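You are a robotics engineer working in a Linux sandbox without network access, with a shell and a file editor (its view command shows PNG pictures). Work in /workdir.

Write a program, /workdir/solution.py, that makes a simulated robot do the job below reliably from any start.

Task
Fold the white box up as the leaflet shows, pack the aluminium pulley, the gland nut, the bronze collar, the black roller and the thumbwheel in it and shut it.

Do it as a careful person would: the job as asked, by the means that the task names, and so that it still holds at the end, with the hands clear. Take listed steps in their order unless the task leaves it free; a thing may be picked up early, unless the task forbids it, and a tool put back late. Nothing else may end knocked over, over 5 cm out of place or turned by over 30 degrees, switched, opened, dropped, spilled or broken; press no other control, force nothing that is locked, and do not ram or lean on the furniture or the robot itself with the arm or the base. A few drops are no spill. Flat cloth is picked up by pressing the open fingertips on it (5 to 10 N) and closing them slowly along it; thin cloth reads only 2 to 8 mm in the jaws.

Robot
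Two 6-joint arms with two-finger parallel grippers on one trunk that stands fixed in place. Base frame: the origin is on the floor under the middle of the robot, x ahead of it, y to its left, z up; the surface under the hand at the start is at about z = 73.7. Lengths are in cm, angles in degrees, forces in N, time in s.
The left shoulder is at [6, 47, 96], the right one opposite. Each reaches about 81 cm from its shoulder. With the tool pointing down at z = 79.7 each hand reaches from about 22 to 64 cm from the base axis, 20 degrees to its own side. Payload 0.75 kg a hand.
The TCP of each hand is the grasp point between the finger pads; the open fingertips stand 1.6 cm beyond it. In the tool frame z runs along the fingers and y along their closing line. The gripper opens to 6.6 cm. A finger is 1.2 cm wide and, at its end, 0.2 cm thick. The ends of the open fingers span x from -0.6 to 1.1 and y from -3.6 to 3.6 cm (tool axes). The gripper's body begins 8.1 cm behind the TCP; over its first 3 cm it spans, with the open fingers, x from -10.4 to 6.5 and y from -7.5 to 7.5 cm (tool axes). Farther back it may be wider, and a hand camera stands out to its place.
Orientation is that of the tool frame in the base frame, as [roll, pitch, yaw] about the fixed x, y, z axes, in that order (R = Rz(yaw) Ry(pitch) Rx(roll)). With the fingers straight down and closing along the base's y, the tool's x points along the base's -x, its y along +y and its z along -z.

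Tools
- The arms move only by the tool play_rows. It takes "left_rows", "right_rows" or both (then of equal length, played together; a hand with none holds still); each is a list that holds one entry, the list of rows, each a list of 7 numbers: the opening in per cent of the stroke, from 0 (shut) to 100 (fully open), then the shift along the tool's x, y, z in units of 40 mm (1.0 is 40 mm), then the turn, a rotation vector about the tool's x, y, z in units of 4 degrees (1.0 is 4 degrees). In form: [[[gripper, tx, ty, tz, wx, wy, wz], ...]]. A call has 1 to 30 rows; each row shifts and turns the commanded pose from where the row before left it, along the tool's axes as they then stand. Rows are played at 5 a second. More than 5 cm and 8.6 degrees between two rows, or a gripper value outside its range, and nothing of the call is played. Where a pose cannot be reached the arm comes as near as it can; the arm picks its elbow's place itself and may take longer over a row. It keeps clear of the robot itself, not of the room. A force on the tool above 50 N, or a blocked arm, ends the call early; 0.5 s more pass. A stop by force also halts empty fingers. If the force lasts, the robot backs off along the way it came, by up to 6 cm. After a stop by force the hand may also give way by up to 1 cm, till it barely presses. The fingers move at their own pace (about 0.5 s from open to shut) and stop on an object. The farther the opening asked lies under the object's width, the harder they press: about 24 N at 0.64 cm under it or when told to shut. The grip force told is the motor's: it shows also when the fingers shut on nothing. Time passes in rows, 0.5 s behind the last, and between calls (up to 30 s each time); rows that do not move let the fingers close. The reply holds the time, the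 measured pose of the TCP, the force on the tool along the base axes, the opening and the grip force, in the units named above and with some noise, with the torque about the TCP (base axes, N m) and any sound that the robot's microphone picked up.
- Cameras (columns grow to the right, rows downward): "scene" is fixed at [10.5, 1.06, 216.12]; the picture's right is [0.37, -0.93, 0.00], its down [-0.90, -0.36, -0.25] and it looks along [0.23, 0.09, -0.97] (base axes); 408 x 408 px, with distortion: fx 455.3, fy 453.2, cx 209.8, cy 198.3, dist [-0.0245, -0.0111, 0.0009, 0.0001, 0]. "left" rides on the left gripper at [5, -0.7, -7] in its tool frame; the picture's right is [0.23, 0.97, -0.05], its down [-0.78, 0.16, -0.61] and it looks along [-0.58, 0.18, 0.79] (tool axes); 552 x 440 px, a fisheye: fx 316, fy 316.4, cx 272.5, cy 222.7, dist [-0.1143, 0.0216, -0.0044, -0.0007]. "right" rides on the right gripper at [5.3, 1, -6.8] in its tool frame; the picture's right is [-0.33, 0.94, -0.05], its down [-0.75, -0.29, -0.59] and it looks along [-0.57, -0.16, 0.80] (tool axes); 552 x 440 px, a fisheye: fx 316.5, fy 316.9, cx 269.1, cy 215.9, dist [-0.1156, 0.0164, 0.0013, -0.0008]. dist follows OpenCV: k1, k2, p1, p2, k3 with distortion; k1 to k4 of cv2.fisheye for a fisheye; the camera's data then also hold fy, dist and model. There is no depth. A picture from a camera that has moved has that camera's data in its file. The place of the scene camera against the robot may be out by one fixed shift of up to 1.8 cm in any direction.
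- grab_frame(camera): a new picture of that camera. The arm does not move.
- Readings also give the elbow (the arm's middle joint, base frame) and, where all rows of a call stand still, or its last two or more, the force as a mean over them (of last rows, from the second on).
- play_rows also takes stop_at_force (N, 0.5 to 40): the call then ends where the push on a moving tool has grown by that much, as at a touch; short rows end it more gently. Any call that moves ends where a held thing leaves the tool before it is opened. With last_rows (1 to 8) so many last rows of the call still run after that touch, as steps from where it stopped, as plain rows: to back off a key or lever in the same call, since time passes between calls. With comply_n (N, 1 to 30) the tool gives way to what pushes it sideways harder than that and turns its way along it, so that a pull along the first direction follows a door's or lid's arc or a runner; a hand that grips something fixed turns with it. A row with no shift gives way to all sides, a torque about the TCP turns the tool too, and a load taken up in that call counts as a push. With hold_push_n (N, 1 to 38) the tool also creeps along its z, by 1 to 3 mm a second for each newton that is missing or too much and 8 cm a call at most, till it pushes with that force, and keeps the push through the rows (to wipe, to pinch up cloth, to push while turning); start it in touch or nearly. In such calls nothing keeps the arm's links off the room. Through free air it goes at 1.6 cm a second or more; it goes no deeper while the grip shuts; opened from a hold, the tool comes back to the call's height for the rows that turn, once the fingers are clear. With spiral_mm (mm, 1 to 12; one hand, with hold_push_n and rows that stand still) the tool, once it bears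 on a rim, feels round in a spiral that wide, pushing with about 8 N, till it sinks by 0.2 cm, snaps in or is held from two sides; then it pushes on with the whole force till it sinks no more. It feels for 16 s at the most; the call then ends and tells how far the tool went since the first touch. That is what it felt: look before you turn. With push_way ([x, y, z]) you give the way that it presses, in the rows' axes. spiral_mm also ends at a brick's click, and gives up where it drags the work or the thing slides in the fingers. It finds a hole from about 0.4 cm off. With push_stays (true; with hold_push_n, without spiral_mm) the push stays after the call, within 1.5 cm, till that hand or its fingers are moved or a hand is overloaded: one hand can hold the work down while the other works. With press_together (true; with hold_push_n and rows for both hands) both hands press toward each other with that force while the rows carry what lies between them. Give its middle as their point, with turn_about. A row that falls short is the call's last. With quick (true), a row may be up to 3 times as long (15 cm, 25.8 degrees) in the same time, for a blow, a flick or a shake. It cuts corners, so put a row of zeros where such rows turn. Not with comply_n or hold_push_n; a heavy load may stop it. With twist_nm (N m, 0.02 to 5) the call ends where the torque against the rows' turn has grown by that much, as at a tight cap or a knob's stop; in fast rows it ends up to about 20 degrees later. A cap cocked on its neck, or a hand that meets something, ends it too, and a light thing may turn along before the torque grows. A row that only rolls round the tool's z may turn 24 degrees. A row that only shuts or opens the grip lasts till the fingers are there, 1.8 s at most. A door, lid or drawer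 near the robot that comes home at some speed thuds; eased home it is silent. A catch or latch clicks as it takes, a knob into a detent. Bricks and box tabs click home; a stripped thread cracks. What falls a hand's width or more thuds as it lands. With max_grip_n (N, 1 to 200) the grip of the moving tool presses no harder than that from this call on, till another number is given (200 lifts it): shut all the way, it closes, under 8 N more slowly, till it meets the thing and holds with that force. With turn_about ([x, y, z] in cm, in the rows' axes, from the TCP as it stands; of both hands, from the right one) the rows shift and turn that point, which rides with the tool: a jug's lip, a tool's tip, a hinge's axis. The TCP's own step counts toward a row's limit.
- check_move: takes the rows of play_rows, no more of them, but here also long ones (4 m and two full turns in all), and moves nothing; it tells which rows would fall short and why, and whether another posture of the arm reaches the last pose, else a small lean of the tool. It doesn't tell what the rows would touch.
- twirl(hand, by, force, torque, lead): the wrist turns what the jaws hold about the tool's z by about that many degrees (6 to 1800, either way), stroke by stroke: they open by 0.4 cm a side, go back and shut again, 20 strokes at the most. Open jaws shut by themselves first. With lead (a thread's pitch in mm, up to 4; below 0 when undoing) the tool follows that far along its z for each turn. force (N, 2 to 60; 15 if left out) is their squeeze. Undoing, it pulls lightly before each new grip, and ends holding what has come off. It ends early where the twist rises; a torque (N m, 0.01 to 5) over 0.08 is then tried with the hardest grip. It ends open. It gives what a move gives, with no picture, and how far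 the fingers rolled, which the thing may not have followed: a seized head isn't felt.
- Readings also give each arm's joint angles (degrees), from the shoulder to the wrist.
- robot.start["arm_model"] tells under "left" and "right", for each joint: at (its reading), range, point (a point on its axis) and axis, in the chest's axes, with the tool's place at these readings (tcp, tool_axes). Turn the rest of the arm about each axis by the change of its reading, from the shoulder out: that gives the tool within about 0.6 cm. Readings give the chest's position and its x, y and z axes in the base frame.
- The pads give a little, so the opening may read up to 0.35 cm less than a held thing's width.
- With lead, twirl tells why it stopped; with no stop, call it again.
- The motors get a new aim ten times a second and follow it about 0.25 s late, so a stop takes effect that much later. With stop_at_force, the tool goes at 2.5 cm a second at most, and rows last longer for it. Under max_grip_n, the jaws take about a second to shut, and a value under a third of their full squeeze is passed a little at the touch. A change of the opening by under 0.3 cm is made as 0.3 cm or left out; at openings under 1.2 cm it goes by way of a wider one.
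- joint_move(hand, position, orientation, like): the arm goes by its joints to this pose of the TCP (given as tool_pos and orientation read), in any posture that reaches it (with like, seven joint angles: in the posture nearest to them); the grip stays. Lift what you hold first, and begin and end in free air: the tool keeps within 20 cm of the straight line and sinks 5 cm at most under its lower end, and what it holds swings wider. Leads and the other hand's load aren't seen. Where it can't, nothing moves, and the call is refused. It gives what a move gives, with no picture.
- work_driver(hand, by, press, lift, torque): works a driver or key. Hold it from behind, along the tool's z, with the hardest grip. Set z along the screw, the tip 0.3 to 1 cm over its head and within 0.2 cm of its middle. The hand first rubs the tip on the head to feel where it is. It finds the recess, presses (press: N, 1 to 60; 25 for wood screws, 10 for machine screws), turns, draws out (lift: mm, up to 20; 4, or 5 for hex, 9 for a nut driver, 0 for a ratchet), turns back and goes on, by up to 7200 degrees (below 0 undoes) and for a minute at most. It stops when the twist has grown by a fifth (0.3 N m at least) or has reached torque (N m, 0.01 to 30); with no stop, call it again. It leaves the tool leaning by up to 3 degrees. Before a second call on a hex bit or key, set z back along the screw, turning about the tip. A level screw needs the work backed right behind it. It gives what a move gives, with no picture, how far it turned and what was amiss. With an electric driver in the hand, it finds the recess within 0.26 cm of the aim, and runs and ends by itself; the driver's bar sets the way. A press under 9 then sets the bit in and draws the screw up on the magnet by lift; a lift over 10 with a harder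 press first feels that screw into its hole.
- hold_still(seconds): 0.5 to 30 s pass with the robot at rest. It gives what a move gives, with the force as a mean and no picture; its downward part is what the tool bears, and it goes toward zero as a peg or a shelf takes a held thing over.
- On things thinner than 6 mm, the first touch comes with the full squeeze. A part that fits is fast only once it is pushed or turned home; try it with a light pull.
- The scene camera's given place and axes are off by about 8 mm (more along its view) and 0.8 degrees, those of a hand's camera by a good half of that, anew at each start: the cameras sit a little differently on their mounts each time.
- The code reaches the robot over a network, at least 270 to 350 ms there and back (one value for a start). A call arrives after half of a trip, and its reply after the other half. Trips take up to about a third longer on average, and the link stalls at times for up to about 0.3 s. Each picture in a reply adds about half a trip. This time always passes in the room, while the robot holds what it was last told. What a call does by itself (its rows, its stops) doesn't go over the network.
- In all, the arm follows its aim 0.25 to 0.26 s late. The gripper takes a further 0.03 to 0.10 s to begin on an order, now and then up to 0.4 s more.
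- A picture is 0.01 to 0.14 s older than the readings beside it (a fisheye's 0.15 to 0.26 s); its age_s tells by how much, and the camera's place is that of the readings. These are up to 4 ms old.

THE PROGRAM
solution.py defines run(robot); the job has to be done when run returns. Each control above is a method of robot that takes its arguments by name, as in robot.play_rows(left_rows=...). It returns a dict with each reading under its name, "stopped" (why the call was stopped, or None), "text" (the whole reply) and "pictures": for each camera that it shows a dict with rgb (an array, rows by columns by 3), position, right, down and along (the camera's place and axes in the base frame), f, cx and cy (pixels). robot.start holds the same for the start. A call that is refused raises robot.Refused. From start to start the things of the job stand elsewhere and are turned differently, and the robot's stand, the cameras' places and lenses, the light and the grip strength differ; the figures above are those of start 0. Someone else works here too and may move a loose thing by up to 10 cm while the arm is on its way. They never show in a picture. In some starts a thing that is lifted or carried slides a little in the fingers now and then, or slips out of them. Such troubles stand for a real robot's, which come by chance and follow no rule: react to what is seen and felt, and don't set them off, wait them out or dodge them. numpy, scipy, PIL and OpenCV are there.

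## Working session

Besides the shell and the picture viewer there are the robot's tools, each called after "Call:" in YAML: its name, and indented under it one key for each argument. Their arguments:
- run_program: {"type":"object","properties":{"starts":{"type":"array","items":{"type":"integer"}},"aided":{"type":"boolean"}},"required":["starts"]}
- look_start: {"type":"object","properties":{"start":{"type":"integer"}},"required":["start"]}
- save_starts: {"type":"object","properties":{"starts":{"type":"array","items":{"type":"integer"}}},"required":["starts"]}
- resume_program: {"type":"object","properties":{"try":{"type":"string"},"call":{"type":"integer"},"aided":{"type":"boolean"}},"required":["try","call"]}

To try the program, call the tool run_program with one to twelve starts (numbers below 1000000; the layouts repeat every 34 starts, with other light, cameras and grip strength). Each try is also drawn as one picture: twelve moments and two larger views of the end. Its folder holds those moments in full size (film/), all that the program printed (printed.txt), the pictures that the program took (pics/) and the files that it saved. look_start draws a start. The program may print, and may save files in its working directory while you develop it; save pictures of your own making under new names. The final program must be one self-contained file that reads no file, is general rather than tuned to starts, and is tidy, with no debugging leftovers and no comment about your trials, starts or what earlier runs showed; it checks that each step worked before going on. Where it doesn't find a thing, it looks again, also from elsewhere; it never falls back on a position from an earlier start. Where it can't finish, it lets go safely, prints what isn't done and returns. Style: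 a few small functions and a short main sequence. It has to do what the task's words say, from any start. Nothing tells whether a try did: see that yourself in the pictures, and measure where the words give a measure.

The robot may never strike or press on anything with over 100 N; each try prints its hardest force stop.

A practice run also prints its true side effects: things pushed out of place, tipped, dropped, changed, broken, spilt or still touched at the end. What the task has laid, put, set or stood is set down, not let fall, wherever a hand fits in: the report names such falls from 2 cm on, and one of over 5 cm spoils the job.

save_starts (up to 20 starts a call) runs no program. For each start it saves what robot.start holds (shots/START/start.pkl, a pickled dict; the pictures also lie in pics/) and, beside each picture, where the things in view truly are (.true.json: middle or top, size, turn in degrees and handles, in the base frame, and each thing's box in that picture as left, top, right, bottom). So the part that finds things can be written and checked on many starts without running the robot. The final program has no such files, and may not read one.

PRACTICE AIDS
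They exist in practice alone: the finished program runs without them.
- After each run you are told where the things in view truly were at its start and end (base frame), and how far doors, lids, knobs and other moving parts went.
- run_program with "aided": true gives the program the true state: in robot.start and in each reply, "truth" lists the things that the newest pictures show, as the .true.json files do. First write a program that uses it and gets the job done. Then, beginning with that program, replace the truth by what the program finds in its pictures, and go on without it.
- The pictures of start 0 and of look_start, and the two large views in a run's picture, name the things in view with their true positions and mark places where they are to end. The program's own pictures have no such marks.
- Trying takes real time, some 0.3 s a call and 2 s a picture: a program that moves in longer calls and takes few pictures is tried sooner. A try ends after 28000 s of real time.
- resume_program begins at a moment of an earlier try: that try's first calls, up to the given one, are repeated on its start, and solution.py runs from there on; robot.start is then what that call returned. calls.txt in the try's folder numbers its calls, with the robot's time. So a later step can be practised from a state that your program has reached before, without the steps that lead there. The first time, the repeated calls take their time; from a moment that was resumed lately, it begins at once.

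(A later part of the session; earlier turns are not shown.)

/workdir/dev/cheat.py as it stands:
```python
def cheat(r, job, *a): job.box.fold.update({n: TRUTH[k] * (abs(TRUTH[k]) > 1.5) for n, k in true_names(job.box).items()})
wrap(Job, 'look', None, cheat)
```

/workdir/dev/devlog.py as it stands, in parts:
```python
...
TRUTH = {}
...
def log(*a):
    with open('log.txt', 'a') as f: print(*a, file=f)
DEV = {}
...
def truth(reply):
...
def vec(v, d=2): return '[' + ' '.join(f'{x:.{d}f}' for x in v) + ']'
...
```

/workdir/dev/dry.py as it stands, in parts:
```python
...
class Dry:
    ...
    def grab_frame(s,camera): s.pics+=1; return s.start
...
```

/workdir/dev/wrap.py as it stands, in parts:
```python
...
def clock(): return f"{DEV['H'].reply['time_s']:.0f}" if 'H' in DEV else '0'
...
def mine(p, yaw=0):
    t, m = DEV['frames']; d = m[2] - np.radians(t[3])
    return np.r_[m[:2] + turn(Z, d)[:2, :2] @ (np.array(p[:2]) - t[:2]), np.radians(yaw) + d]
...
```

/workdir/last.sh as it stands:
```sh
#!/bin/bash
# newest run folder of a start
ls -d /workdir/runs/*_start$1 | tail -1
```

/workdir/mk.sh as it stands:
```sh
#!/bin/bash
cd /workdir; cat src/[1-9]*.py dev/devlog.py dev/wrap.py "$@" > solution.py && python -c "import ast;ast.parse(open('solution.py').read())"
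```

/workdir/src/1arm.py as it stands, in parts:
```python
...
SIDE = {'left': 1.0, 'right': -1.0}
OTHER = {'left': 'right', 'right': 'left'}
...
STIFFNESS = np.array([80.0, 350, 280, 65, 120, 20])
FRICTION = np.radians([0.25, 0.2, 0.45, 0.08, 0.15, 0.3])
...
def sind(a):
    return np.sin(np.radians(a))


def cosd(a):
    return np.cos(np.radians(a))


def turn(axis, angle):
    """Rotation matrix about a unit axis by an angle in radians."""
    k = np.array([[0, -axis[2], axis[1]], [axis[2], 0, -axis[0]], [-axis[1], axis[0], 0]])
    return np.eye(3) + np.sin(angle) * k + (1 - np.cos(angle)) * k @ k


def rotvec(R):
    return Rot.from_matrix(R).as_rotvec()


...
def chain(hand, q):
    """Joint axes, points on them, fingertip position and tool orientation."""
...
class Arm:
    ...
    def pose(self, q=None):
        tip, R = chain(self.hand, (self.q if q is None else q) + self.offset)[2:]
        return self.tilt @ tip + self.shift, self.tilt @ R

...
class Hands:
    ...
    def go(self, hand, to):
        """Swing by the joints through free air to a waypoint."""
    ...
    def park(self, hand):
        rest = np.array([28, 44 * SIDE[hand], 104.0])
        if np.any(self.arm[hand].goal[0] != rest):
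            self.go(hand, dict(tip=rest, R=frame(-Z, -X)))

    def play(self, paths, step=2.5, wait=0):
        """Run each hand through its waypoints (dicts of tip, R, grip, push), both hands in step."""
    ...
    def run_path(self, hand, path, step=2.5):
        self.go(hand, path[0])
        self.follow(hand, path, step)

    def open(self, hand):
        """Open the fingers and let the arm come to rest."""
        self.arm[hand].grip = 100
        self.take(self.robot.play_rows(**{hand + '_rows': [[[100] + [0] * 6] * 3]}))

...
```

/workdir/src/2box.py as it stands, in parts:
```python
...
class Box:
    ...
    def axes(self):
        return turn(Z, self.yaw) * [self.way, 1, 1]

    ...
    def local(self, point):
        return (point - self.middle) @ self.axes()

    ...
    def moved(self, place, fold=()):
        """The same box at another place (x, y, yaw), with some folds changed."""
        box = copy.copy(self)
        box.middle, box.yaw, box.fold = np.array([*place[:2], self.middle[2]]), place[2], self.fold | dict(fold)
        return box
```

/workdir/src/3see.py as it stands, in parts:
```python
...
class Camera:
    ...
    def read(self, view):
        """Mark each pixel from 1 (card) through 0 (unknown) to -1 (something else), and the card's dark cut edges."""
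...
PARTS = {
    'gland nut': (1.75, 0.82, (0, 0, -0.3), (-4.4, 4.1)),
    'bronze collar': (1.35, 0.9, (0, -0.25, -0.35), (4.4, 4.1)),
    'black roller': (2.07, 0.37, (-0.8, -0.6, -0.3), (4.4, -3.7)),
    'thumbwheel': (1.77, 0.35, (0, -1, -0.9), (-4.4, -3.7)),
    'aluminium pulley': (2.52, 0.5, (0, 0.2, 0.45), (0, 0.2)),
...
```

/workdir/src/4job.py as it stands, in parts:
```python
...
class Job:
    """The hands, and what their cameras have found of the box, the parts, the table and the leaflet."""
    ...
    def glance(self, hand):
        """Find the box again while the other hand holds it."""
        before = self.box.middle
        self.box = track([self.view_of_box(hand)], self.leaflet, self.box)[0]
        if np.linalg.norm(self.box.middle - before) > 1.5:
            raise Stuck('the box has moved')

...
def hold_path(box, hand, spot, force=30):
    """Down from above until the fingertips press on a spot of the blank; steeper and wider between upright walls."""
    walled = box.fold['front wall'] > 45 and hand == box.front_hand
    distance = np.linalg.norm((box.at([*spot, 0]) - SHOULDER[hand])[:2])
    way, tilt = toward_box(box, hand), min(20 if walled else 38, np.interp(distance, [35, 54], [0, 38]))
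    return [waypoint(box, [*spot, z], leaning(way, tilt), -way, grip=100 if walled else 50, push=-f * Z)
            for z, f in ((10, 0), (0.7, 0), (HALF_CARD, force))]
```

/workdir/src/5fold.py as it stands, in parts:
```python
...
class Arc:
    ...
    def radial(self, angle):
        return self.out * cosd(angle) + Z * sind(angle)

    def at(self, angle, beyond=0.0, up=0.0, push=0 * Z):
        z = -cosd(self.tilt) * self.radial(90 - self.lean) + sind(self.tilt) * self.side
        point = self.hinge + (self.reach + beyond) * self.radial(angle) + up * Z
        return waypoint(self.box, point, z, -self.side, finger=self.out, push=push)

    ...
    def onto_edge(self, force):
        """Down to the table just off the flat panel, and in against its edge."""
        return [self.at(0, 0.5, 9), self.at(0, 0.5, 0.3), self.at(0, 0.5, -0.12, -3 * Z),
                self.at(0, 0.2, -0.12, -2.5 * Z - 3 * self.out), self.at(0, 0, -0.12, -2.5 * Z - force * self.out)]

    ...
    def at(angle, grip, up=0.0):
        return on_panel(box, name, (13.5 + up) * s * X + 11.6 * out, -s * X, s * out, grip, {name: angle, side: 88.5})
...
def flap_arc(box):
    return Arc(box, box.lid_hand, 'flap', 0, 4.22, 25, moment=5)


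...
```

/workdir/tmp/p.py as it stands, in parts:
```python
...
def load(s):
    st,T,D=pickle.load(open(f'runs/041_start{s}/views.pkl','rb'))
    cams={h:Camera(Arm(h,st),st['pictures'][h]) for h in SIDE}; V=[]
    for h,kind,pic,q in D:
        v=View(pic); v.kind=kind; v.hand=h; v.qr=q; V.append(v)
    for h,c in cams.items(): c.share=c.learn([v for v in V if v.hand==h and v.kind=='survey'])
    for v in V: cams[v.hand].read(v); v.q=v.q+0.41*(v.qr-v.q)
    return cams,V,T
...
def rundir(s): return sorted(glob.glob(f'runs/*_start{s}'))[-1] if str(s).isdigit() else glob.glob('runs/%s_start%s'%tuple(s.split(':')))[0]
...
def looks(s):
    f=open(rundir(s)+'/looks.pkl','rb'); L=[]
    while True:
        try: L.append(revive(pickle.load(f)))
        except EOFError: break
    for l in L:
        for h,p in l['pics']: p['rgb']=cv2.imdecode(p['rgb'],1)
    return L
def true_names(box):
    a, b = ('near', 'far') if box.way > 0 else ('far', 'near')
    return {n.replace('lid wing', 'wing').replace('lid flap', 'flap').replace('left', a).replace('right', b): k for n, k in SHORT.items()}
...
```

```bash
cd /workdir
cat > mkx.py <<'E'
# mkx.py EXPERIMENT_FILE STARTS... : dev build that skips the survey by using saved calibrations
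import sys,pickle,glob,base64,zlib,subprocess,numpy as np
D={}
for s in sys.argv[2:]:
    s,_,t=s.partition('@')
    for d in sorted(glob.glob(f'/workdir/runs/*_start{s}'))[::-1]:
        try: l=pickle.load(open(d+'/looks.pkl','rb'))
        except Exception: continue
        if l['kind']=='survey': break
    for c in l['camera'].values(): c['clear']=c['clear'].astype(np.uint8)
    D[s]=dict(state=l['state'],camera=l['camera'],frames=l['frames'])
blob=base64.b85encode(zlib.compress(pickle.dumps(D)))
open('/workdir/tmp/blob.py','w').write(f'''
import base64, zlib
SAVED = pickle.loads(zlib.decompress(base64.b85decode({blob!r})))
def revive(o):
    if isinstance(o, dict):
        d = {{k: revive(v) for k, v in o.items() if k != '__class__'}}
        if '__class__' in o: c = globals()[o['__class__']]; x = c.__new__(c); x.__dict__.update(d); return x
        return d
    return type(o)(revive(v) for v in o) if isinstance(o, (list, tuple)) else o
def restore(robot):
    job = Job(robot); truth(robot.grab_frame(camera='scene'))
    DEV['start'] = s = min(SAVED, key=lambda s: np.abs(np.array(SAVED[s]['frames'][0]) - TRUTH['box']).sum())
    l = revive(SAVED[s]); job.__dict__.update(l['state']); DEV['frames'] = l['frames']
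    for h, c in l['camera'].items():
        a = job.hands.arm[h]; a.offset, a.tilt, a.shift = c.arm.offset, c.arm.tilt, c.arm.shift; a.goal = a.pose(); c.arm = a; c.clear = c.clear.astype(np.float32)
    job.camera = l['camera']; see(job)
    job.parts.update({{n: np.r_[mine(DEV[n]['centre'])[:2], job.ground] for n in PARTS if n in DEV}})
    DEV['H'] = job.hands; log('## 0 survey z', job.box.middle[2])
    return job
def see(job):
    truth(job.robot.grab_frame(camera='scene'))
    DEV['box'] = job.box = job.box.moved(mine(TRUTH['box'], TRUTH['box'][3]), {{n: TRUTH.get(k, 0) * (abs(TRUTH.get(k, 0)) > 1.5) for n, k in true_names(job.box).items()}})
def run(robot):
    try: experiment(restore(robot))
    except Exception: log('## CRASH', traceback.format_exc()); print(traceback.format_exc()[-600:])
    log('###', clock(), 'END')
''')
subprocess.run(['/workdir/mk.sh','dev/cheat.py','tmp/blob.py',sys.argv[1]])
E
cat > dev/y1.py <<'E'
def note(job, hand, label, *keys):
    a, b = job.hands.arm[hand], job.box; p, R = a.pose(); A = b.axes()
    o = job.hands.arm[OTHER[hand]]
    log('@', label, 'goal', vec(b.local(a.goal[0])[1:]), 'e', vec((p - a.goal[0]) @ A), 'rot', vec(np.degrees(rotvec(R @ a.goal[1].T)) @ A, 1), 'push', vec(a.push @ A, 0), 'F', vec(a.force @ A, 0), f'w{a.width:.2f}', 'h', vec(b.local(o.pose()[0])[1:]), *[f'{k}={TRUTH[k]}' for k in keys])
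def experiment(job):
    hands = job.hands; hand = job.box.lid_hand
    hands.park(hand); hands.run_path(OTHER[hand], hold_path(job.box, OTHER[hand], (0, -2.5))); job.glance(hand)
    arc = flap_arc(job.box); holder = hands.arm[OTHER[hand]]
    for force in (16,):
        path = arc.onto_edge(force); hands.go(hand, path[0])
        path += [arc.at(a, 0, -0.1, 0.95 * min(a / 10, 1) * arc.radial(a + 90) - force * arc.radial(a)) for a in (0, 2, 4, 6, 9, 12, 16, 20, 26, 32, 40, 48)] + [arc.at(48, 1.5), arc.at(48, 1.5, 5)]
        for i, to in enumerate(path):
            hands.play({hand: [to], holder.hand: [dict(push=holder.push * Z - to['push'] * [0.8, 0.8, 0])]})
            note(job, hand, i, 'B', 'Lid', 'Fl')
E
python mkx.py dev/y1.py 0
```

```text
(no output)
```

Call:
run_program:
  starts: [0]
  aided: true

```text
start 0: the program ran to its end; ended at 38 s after 30 calls; force stops 0; side effects: sample box is still touched; picture: runs/045_start0/film.png
truly, at the start (base frame, cm): white box middle [41.6, 4.1, 73.8], turned 7.0 degrees; aluminium pulley middle [50.1, -24.2, 74.6], turned -140.0 degrees; white box inside top [41.6, 4.3, 74.0], turned 7.0 degrees; gland nut middle [44.2, -33.2, 74.6], turned 104.0 degrees; bronze collar middle [39.8, 51.4, 74.7], turned -133.0 degrees; black roller middle [59.6, -29.4, 74.6], turned 151.0 degrees; thumbwheel middle [25.9, 40.6, 74.5], turned 42.0 degrees; white box back wall middle [40.3, 14.8, 73.8], turned to -0.0 degrees (shut 90.0, open 0.0); white box lid middle [39.0, 24.9, 73.8], turned to 0.0 degrees (shut 90.0, open 0.0); white box left back ear middle [27.7, 13.1, 73.8], turned to 0.0 degrees (shut 90.0, open 0.0); white box left lid wing middle [27.4, 23.8, 73.8], turned to 0.0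 degrees (shut 90.0, open 0.0); white box right back ear middle [52.9, 16.3, 73.8], turned to 0.0 degrees (shut 90.0, open 0.0); white box right lid wing middle [50.6, 26.7, 73.8], turned to 0.0 degrees (shut 90.0, open 0.0); white box lid flap middle [37.8, 34.6, 73.8], turned to 0.0 degrees (shut 90.0, open 0.0); white box left side middle [29.0, 2.5, 73.8], turned to 0.0 degrees (shut 90.0, open 0.0); white box left front ear middle [30.4, -8.1, 73.8], turned to -0.0 degrees (shut 90.0, open 0.0)
truly, at the end (base frame, cm): white box middle [41.7, 4.4, 73.8], turned 7.0 degrees; aluminium pulley middle [50.1, -24.2, 74.6], turned -140.0 degrees; white box inside top [41.7, 4.5, 74.0], turned 7.0 degrees; gland nut middle [44.2, -33.2, 74.6], turned 104.0 degrees; bronze collar middle [39.8, 51.4, 74.7], turned -133.0 degrees; black roller middle [59.6, -29.4, 74.6], turned 151.0 degrees; thumbwheel middle [25.9, 40.6, 74.5], turned 42.0 degrees; white box front wall middle [43.0, -6.3, 73.8], turned to 0.0 degrees (shut 90.0, open 0.0); white box wall top middle [43.4, -9.2, 73.8], turned to -0.0 degrees (shut 90.0, open 0.0); white box lid flap middle [38.0, 34.8, 73.9], turned to 0.9 degrees (shut 90.0, open 0.0); white box left side middle [29.1, 2.8, 73.8], turned to 0.0 degrees (shut 90.0, open 0.0); white box right side middle [54.3, 5.9, 73.8], turned to 0.0 degrees (shut 90.0, open 0.0); white box inner wall middle [43.7, -12.0, 73.8], turned to -0.0 degrees (shut 90.0, open 0.0); white box back wall middle [40.4, 15.0, 73.8], turned to 0.0 degrees (shut 90.0, open 0.0); white box left front ear middle [30.4, -7.9, 73.8], turned to 0.1 degrees (shut 90.0, open 0.0); white box right front ear middle [55.6, -4.8, 73.8], turned to 0.0 degrees (shut 90.0,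 open 0.0)
truly, parts that move: white box back wall turns from 90 (shut) to 0 (open) degrees: -0 at the start, -0 to 0.4 on the way, 0 at the end; white box lid turns from 90 (shut) to 0 (open) degrees: 0 at the start, 0 to 6.5 on the way, -0 at the end; white box left back ear turns from 90 (shut) to 0 (open) degrees: 0 at the start, 0 to 0 on the way, 0 at the end; white box left lid wing turns from 90 (shut) to 0 (open) degrees: 0 at the start, 0 to 0 on the way, 0 at the end; white box right back ear turns from 90 (shut) to 0 (open) degrees: 0 at the start, 0 to 0 on the way, 0 at the end; white box right lid wing turns from 90 (shut) to 0 (open) degrees: 0 at the start, 0 to 0 on the way, 0 at the end; white box lid flap turns from 90 (shut) to 0 (open) degrees: 0 at the start, 0 to 0.9 on the way, 0.9 at the end; white box left side turns from 90 (shut) to 0 (open) degrees: 0 at the start, 0 to 0 on the way, 0 at the end
```

```bash
cd /workdir; grep '^@' $(./last.sh 0)/log.txt
```

```text
@ 0 goal [30.31 10.39] e [0.13 -0.03 0.03] rot [-0.1 -0.4 -0.0] push [0 0 0] F [9 -3 -3] w6.59 h [-2.07 0.57] B=0.0 Lid=0.0 Fl=0.0
@ 1 goal [30.31 1.69] e [0.05 0.18 0.03] rot [0.4 -0.2 0.1] push [0 0 0] F [4 -1 3] w6.59 h [-2.07 0.57] B=0.0 Lid=-0.0 Fl=0.0
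@ 2 goal [30.31 1.27] e [0.04 0.21 0.09] rot [0.3 -0.0 0.2] push [0 0 -3] F [-2 2 13] w6.59 h [-2.07 0.56] B=0.0 Lid=-0.0 Fl=0.0
@ 3 goal [30.01 1.27] e [0.08 0.45 0.11] rot [0.1 0.1 0.6] push [0 -3 -2] F [-10 12 18] w6.59 h [-2.08 0.56] B=0.0 Lid=-0.0 Fl=0.0
@ 4 goal [29.81 1.27] e [0.17 0.14 0.11] rot [-0.1 -0.1 0.4] push [-0 -16 -2] F [-6 19 14] w6.59 h [-1.92 0.56] B=0.0 Lid=-0.0 Fl=-0.0
@ 5 goal [29.81 1.29] e [0.18 0.11 0.07] rot [-0.0 -0.1 0.4] push [-0 -16 0] F [-7 19 3] w6.59 h [-1.92 0.56] B=0.0 Lid=-0.0 Fl=-0.0
@ 6 goal [29.81 1.44] e [0.16 0.12 -0.08] rot [0.0 -0.1 0.3] push [0 -16 -0] F [0 17 -6] w6.62 h [-1.92 0.56] B=0.0 Lid=0.0 Fl=-0.0
@ 7 goal [29.80 1.59] e [0.17 0.15 -0.13] rot [0.1 -0.1 0.3] push [-0 -16 -1] F [3 16 -9] w6.62 h [-1.93 0.56] B=0.0 Lid=0.2 Fl=-0.0
@ 8 goal [29.79 1.74] e [0.18 0.15 -0.19] rot [0.2 -0.2 0.3] push [0 -16 -1] F [3 16 -9] w6.62 h [-1.93 0.56] B=0.0 Lid=0.5 Fl=-0.0
@ 9 goal [29.76 1.95] e [0.22 0.17 -0.16] rot [0.1 -0.2 0.3] push [-0 -16 -2] F [3 16 -8] w6.62 h [-1.93 0.57] B=0.0 Lid=1.2 Fl=-0.0
@ 10 goal [29.72 2.17] e [0.22 0.20 -0.16] rot [0.1 -0.2 0.3] push [0 -16 -2] F [2 16 -8] w6.62 h [-1.93 0.57] B=0.0 Lid=1.8 Fl=-0.0
@ 11 goal [29.65 2.46] e [0.23 0.26 -0.19] rot [0.1 -0.2 0.3] push [-0 -16 -3] F [2 17 -8] w6.62 h [-1.93 0.57] B=0.0 Lid=2.6 Fl=-0.0
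@ 12 goal [29.55 2.74] e [0.24 0.34 -0.18] rot [0.1 -0.3 0.2] push [-0 -15 -5] F [3 17 -8] w6.62 h [-1.93 0.57] B=0.1 Lid=3.3 Fl=-0.0
@ 13 goal [29.38 3.14] e [0.25 0.47 -0.24] rot [0.5 -0.3 0.1] push [-0 -15 -6] F [0 17 -7] w6.62 h [-1.92 0.57] B=0.4 Lid=4.0 Fl=-0.0
@ 14 goal [29.17 3.53] e [0.24 0.67 -0.40] rot [0.6 -0.2 0.3] push [0 -14 -8] F [-1 18 -7] w6.62 h [-1.93 0.57] B=0.4 Lid=4.7 Fl=-0.0
@ 15 goal [28.82 4.01] e [0.24 0.97 -0.47] rot [0.6 -0.2 0.5] push [0 -13 -10] F [1 17 -6] w6.62 h [-1.93 0.57] B=0.4 Lid=5.9 Fl=-0.0
@ 16 goal [28.41 4.43] e [0.24 1.33 -0.63] rot [0.8 -0.2 0.7] push [0 -11 -11] F [-2 18 -7] w6.62 h [-1.95 0.58] B=0.4 Lid=6.5 Fl=0.9
@ 17 goal [29.42 5.65] e [-0.17 0.13 -0.13] rot [0.1 0.4 -0.0] push [0 0 0] F [5 -0 -6] w6.59 h [-1.95 0.56] B=0.0 Lid=0.0 Fl=0.9
@ 18 goal [29.42 10.65] e [0.13 0.06 -0.01] rot [-0.1 -0.0 0.4] push [0 0 0] F [-1 0 -6] w6.59 h [-1.95 0.56] B=0.0 Lid=-0.0 Fl=0.9
```

```bash
cd /workdir && cat > tmp/q7.py <<'E'
exec(open('/workdir/tmp/p.py').read())
def recs(s):
    f=open(rundir(s)+'/rec.pkl','rb'); R=[]
    while True:
        try: R.append(pickle.load(f))
        except EOFError: return R
def force(h,a):
    ax,pt,tip,_=chain(h,a['q']); J=np.cross(ax,tip-pt)/100; w=1/(STIFFNESS*FRICTION*[1,3,1,1,1,1])
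    return a['push']+np.linalg.lstsq(J*w[:,None],STIFFNESS*(a['aim']-a['q'])*w,rcond=None)[0]
if __name__=='__main__':
  for s in sys.argv[1:]:
    R=recs(s); o=[]; top=0
    for r in R:
        a=r['truth'].get('Rs',0)
        if a>top+.5 and a<150:
            top=a; h=max(SIDE,key=lambda h:r[h]['push'][2]); y=np.radians(r['truth']['box'][3]); F=force(h,r[h])@turn(Z,y)
            o.append(f"{a:.0f}:{F@[-sind(a),0,cosd(a)]:.1f}")
    print(s,*o)
E
python tmp/q7.py 044:0 1 3 4 5 12 14 16 27 30 33; sed -n '/STEP far side/,$p' runs/044_start8/log.txt | grep -A4 glance | head -7 | cut -c1-250; sed -n '/STEP near side/,$p' runs/044_start16/log.txt | head -5 | cut -c1-200
```

```text
044:0 16:-3.9 42:4.3 71:4.6 110:4.9 136:6.5 142:6.7 145:10.2 149:12.4
1 17:-4.5 38:4.2 68:6.0 102:4.4 135:2.4 141:12.2 144:11.5 147:6.5
3 16:3.8 42:5.3 72:2.8 103:4.7 136:9.6 145:17.8
4 18:-2.1 19:6.2 42:4.5 71:1.7 101:4.5 135:4.7 141:9.0 145:15.0 149:17.4
5 3:4.7 19:-3.7 20:0.0 46:5.5 75:6.2 107:4.8 135:2.8 143:9.4 147:14.1
12 13:-0.0 39:7.2 80:7.0 107:6.8 136:17.4 149:30.6
14 18:-3.4 46:9.5 76:1.1 103:2.7 135:11.9 147:27.0
16 1:-0.2 18:1.0 19:4.5 44:2.1 73:5.5 105:5.3 136:6.8 146:12.3
27 13:-5.9 39:7.3 84:4.4 111:6.1 136:7.2 148:22.9
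30 16:-3.3 42:5.7 70:4.4 98:4.2 135:4.5 146:15.1
33 15:2.2 42:3.8 69:6.0 111:6.7 138:2.4 143:4.9 148:14.0
## 225 glance p31 box[41.0 5.1 -24.0] err[-0.0 -0.0 -0.2] Rs=0/0 cpu0.1 
228 r[12.5 -2.6 11.7] e[-0.12 0.02 0.74] F[-13 -10 1] w6.6 box=(40.7,4.8,74.7,-24.0,0) 
231 r[12.1 -2.5 1.0] e[0.07 0.11 0.18] F[1 1 0] w6.6 box=(40.7,4.8,74.7,-23.8,0) stopped in row 11 (right hand): the arm was blocked (hand on something outside); the commanded pose is now the measured one stopped in row 11 (right hand): the arm was b
   STUCK stopped in row 11 (right hand): the arm was blocked (hand on something outside); the commanded pose is now the measured one
233 r[12.3 -6.5 9.4] e[0.18 0.35 -0.32] F[12 8 -4] w6.6 box=(40.7,4.6,74.7,-25.7,0) Rs=1 
--
## 264 glance p34 box[40.9 4.9 -25.7] err[-0.1 -0.0 -0.2] Rs=0/1 cpu0.1 
### 324 STEP near side
## 324 slide [41.1 -5.2 22.2] room 2.2
   grip room [ 0.3  35.11 -0.28  4.61 27.74 10.05 14.29 12.48 21.67]
328 r[10.1 -4.0 12.8] e[0.01 -0.32 0.46] F[-10 -6 2] w6.6 Rbe=-38 
331 r[10.4 -3.7 3.5] e[0.22 -0.03 0.18] F[-8 -3 4] w0.2 box=(35.7,-8.9,73.7,6.2,0) Rs=90 
```

```bash
cd /workdir && wc -l src/*.py
```

```text
  266 src/1arm.py
   89 src/2box.py
  307 src/3see.py
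  194 src/4job.py
  338 src/5fold.py
  173 src/6pack.py
 1367 total
```

```bash
cd /workdir && cat src/1arm.py
```

```text
import copy
import functools
from collections import namedtuple

import cv2
import numpy as np
from scipy.optimize import least_squares
from scipy.spatial.distance import cdist
from scipy.spatial.transform import Rotation as Rot

X, Y, Z = np.eye(3)
SIDE = {'left': 1.0, 'right': -1.0}
OTHER = {'left': 'right', 'right': 'left'}
SHOULDER = {hand: np.array([6, 47 * s, 96]) for hand, s in SIDE.items()}
UPPER_ARM, FOREARM, WRIST_TO_TCP = np.array([5.955, 0.0, 30.0]), 30.0, 19.97
TIP = np.array([0.27, 0.0, 1.58])
TOOL_AXES = np.array([[0, 0, 1.0], [0, 1, 0], [-1, 0, 0]])
JOINT_RANGE = np.radians([[-170, 170], [-100, 67], [20, 174], [-170, 170], [8, 122], [-171, 171]])
STIFFNESS = np.array([80.0, 350, 280, 65, 120, 20])
FRICTION = np.radians([0.25, 0.2, 0.45, 0.08, 0.15, 0.3])
LOAD_FRICTION = np.radians([0, 0.072, 0, 0, 0, 0])


def unit(v):
    return np.asarray(v, float) / np.linalg.norm(v)


def sind(a):
    return np.sin(np.radians(a))


def cosd(a):
    return np.cos(np.radians(a))


def turn(axis, angle):
    """Rotation matrix about a unit axis by an angle in radians."""
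    k = np.array([[0, -axis[2], axis[1]], [axis[2], 0, -axis[0]], [-axis[1], axis[0], 0]])
    return np.eye(3) + np.sin(angle) * k + (1 - np.cos(angle)) * k @ k


def rotvec(R):
    return Rot.from_matrix(R).as_rotvec()


def rotmat(v):
    return Rot.from_rotvec(v).as_matrix()


def frame(z, x):
    """Tool orientation with the fingers along z and the camera's side toward x."""
    z = unit(z)
    x = unit(x - z * np.dot(x, z))
    return np.column_stack([x, np.cross(z, x), z])


def chain(hand, q):
    """Joint axes, points on them, fingertip position and tool orientation."""
    s = -SIDE[hand]
    waist = turn(Z, s * q[0])
    shoulder = SHOULDER[hand]
    elbow = shoulder + waist @ turn(Y, q[1]) @ UPPER_ARM
    fore = waist @ turn(Y, q[1] + q[2] - np.pi / 2) @ turn(X, s * q[3])
    wrist = elbow + fore[:, 0] * FOREARM
    R = fore @ turn(Y, q[4]) @ turn(X, s * q[5]) @ TOOL_AXES
    axes = np.array([s * Z, waist[:, 1], waist[:, 1], s * fore[:, 0], fore[:, 1], s * R[:, 2]])
    return axes, np.array([shoulder, shoulder, elbow, wrist, wrist, wrist]), wrist + R @ (WRIST_TO_TCP * Z + TIP), R


def wrist_from_shoulder(hand, tip, R):
    return tip - R @ (WRIST_TO_TCP * Z + TIP) - SHOULDER[hand]


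def solve_joints(hand, tip, R):
    """Joint angles that put the fingertips at a pose, or point the stretched arm at it."""
    s, w = -SIDE[hand], wrist_from_shoulder(hand, tip, R)
    upper, bend = np.linalg.norm(UPPER_ARM), np.arctan2(UPPER_ARM[0], UPPER_ARM[2])
    d = np.clip(np.linalg.norm(w), 1, upper + FOREARM - 0.01)
    lift = np.arccos((upper ** 2 + d ** 2 - FOREARM ** 2) / (2 * upper * d))
    elbow = np.pi - np.arccos((upper ** 2 + FOREARM ** 2 - d ** 2) / (2 * upper * FOREARM))
    arm = [s * np.arctan2(w[1], w[0]), np.arccos(unit(w)[2]) - lift - bend, elbow + bend]
    M = (turn(Z, s * arm[0]) @ turn(Y, arm[1] + arm[2] - np.pi / 2)).T @ R @ TOOL_AXES.T
    return np.array(arm + [s * np.arctan2(M[1, 0], -M[2, 0]), np.arccos(np.clip(M[0, 0], -1, 1)),
                           s * np.arctan2(M[0, 1], M[0, 2])])


def gravity_torque(hand, q):
    axes, points, tip, R = chain(hand, q)
    shoulder, elbow, wrist = points[1:4]
    torque = np.zeros(6)
    for joints, mass, place in ((2, 0.79, 0.31 * shoulder + 0.69 * elbow), (3, 0.73, 0.38 * elbow + 0.62 * wrist),
                                (6, 0.72, tip + R @ [-1.9, 0, -12.0])):
        torque[:joints] += np.sum(axes * np.cross(place - points, -0.0981 * mass * Z), axis=1)[:joints]
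    return torque


class Arm:
    """One arm: its readings, its commanded pose and its calibration."""

    def __init__(self, hand, reading):
        self.hand = hand
        self.adjust(np.zeros(11))
        self.lean, self.push, self.grip = np.zeros(6), np.zeros(3), 100.0
        self.read(reading)
        self.command = chain(hand, self.q)[2:]
        self.aim = self.q.copy()
        self.goal = self.pose()

    def adjust(self, errors):
        """Set the joints' offsets and the base's tilt and shift, each in units of its usual size."""
        self.offset = errors[:6] * np.radians([0.6, 0.5, 0.5, 2.5, 2, 2.5])
        self.tilt = rotmat(np.radians([*errors[6:8], 0]) * 0.25)
        self.shift = errors[8:] * 0.3 + SHOULDER[self.hand] - self.tilt @ SHOULDER[self.hand]

    def read(self, reading):
        h = self.hand
        q = np.radians(np.delete(reading[h + '_joint angles'], 2))
        seen = Rot.from_euler('xyz', reading[h + '_orientation'], degrees=True).as_matrix()
        axes, points, tip, R = chain(h, q)
        A = np.vstack([np.cross(axes, tip - points).T * 0.06, axes.T, np.eye(6)])
        b = np.r_[(reading[h + '_tool_pos'] + seen @ TIP - tip) * 0.06, rotvec(seen @ R.T), np.zeros(6)]
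        self.q = q + np.linalg.lstsq(A, b, rcond=None)[0]
        self.width, self.force = reading[h + '_width'], np.array(reading[h + '_ft_force'])

    def pose(self, q=None):
        tip, R = chain(self.hand, (self.q if q is None else q) + self.offset)[2:]
        return self.tilt @ tip + self.shift, self.tilt @ R

    def ideal(self, tip, R, **_):
        return self.hand, (tip - self.shift) @ self.tilt, self.tilt.T @ R

    def joints_for(self, tip, R):
        q = solve_joints(*self.ideal(tip, R)) - self.offset
        if np.any(q < JOINT_RANGE[:, 0]) or np.any(q > JOINT_RANGE[:, 1]):
            raise Stuck(f'the {self.hand} hand cannot reach {np.round(tip, 1)}')
        return q

    def slack(self, path):
        """How much reach and joint travel is left along a path, in cm (four degrees count as one)."""
        q = np.unwrap([solve_joints(*self.ideal(**to)) - self.offset for to in path], axis=0)
        q -= 2 * np.pi * np.round(q.mean(axis=0) / (2 * np.pi))
        reach = max(np.linalg.norm(wrist_from_shoulder(*self.ideal(**to))) for to in path)
        travel = np.minimum(q.min(axis=0) - JOINT_RANGE[:, 0], JOINT_RANGE[:, 1] - q.max(axis=0))
        return np.r_[59.3 - reach, np.degrees(travel) / 4]

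    def give(self, way):
        """How far the tips yield along a direction, in cm for each newton."""
        axes, points, tip, _ = chain(self.hand, self.q)
        return np.sum((np.cross(axes, tip - points) @ way) ** 2 / STIFFNESS) / 100

    def rows_to(self, tip, R, grip, push):
        """Rows that bring the true fingertips to a pose, allowing for sag, friction and a wanted push."""
        q = self.joints_for(tip, R)
        self.lean = np.clip(self.lean + (q - self.aim) / np.radians(0.06), -1, 1)
        self.aim, self.goal, self.grip, self.push = q, (tip, R), grip, push
        axes, points = chain(self.hand, q)[:2]
        weight = gravity_torque(self.hand, q)
        q = q + (np.cross(axes, tip - points) @ push / 100 - weight) / STIFFNESS
        q = q + self.lean * (FRICTION + LOAD_FRICTION * np.abs(weight))
        (p0, R0), (p1, R1) = self.command, chain(self.hand, q)[2:]
        self.command = p1, R1
        shift, spin = p1 - R1 @ TIP - p0 + R0 @ TIP, rotvec(R0.T @ R1)
        n = int(max(np.linalg.norm(shift) / 4.8, np.linalg.norm(spin) / np.radians(8.4))) + 1
        return [[float(v) for v in (grip, *(shift @ R0 @ rotmat(spin * i / n) / n / 4), *(np.degrees(spin) / n / 4))]
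                for i in range(n)]


class Stuck(Exception):
    """A step cannot be carried out."""


class Hands:
    def __init__(self, robot):
        self.robot = robot
        self.arm = {h: Arm(h, robot.start) for h in SIDE}
        self.reply, self.clicks = robot.start, 0

    def take(self, reply):
        self.reply = reply
        self.clicks += str(reply.get('heard')).count('click')
        for arm in self.arm.values():
            arm.read(reply)
        dev_reply(self, reply)  # dev

    def go(self, hand, to):
        """Swing by the joints through free air to a waypoint."""
        arm = self.arm[hand]
        aim = arm.joints_for(to['tip'], to['R'])
        q = aim - gravity_torque(hand, aim) / STIFFNESS
        tip, R = chain(hand, q)[2:]
        for _ in range(4):
            try:
                reply = self.robot.joint_move(hand=hand, position=(tip - R @ TIP).tolist(),
                                              orientation=Rot.from_matrix(R).as_euler('xyz', degrees=True).tolist(),
                                              like=np.insert(np.degrees(q), 2, 0).tolist())
                break
            except self.robot.Refused:
                continue
        else:
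            raise Stuck(f'the {hand} arm finds no way to {np.round(tip, 1)}')
        arm.lean = np.sign(aim - arm.aim)
        arm.command, arm.aim, arm.goal, arm.push = (tip, R), aim, (to['tip'], to['R']), 0 * Z
        self.take(reply)

    def park(self, hand):
        rest = np.array([28, 44 * SIDE[hand], 104.0])
        if np.any(self.arm[hand].goal[0] != rest):
            self.go(hand, dict(tip=rest, R=frame(-Z, -X)))

    def play(self, paths, step=2.5, wait=0):
        """Run each hand through its waypoints (dicts of tip, R, grip, push), both hands in step."""
        rows = {h: [] for h in paths}
        for points in zip(*paths.values()):
            legs, n = {}, 1
            for h, to in zip(paths, points):
                arm = self.arm[h]
                p, R = arm.goal
                shift, spin = to.get('tip', p) - p, rotvec(R.T @ to.get('R', R))
                legs[h] = p, shift, R, spin, to.get('grip', arm.grip), arm.push, to.get('push', arm.push) - arm.push
                n = max(n, np.linalg.norm(shift) / step, np.linalg.norm(spin) / np.radians(7), np.linalg.norm(legs[h][-1]) / 4)
            for t in np.linspace(0, 1, int(np.ceil(n)) + 1)[1:]:
                for h, (p, shift, R, spin, grip, push, more) in legs.items():
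                    rows[h] += self.arm[h].rows_to(p + t * shift, R @ rotmat(t * spin), grip, push + t * more)
                for h in rows:
                    rows[h] += [[rows[h][-1][0]] + [0.0] * 6] * (max(map(len, rows.values())) - len(rows[h]))
        for h in rows:
            rows[h] += [[rows[h][-1][0]] + [0.0] * 6] * wait
        for i in range(0, max(map(len, rows.values())), 30):
            self.take(self.robot.play_rows(**{h + '_rows': [rows[h][i:i + 30]] for h in rows}))
            if self.reply['stopped']:
                raise Stuck(self.reply['stopped'])

    def move(self, hand, step=2.5, wait=0, **to):
        self.play({hand: [to]}, step, wait)

    def follow(self, hand, path, step=1.5):
        """Play a path. A waypoint may name a pause in seconds; shut fingers have to hold something then."""
        ends = sorted({i + 1 for i, to in enumerate(path) if 'pause' in to} | {len(path)})
        for start, end in zip([0] + ends, ends):
            last = path[end - 1]
            self.play({hand: path[start:end]}, step, wait=round(5 * last.get('pause', 0)))
            if 'pause' in last and last['grip'] == 0 and self.arm[hand].width < 0.1:
                raise Stuck(f'the {hand} hand holds nothing')

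    def run_path(self, hand, path, step=2.5):
        self.go(hand, path[0])
        self.follow(hand, path, step)

    def open(self, hand):
        """Open the fingers and let the arm come to rest."""
        self.arm[hand].grip = 100
        self.take(self.robot.play_rows(**{hand + '_rows': [[[100] + [0] * 6] * 3]}))

    def let_go(self, *which):
        tips = {hand: self.arm[hand].pose()[0] for hand in which}
        self.play({hand: [dict(push=0 * Z, tip=tip), dict(tip=tip + 10 * Z)] for hand, tip in tips.items()})

    def retreat(self):
        """Open both hands where they are, draw them back and park them."""
        for hand, arm in sorted(self.arm.items(), key=lambda item: -item[1].push[2]):
            tip, R = arm.pose()
            if tip[2] < 100:
                if arm.width < 3:
                    self.open(hand)
                self.go(hand, dict(tip=tip - 5 * R[:, 2] + 4 * Z + 2 * unit(SHOULDER[hand] - tip), R=R))
            self.park(hand)
```

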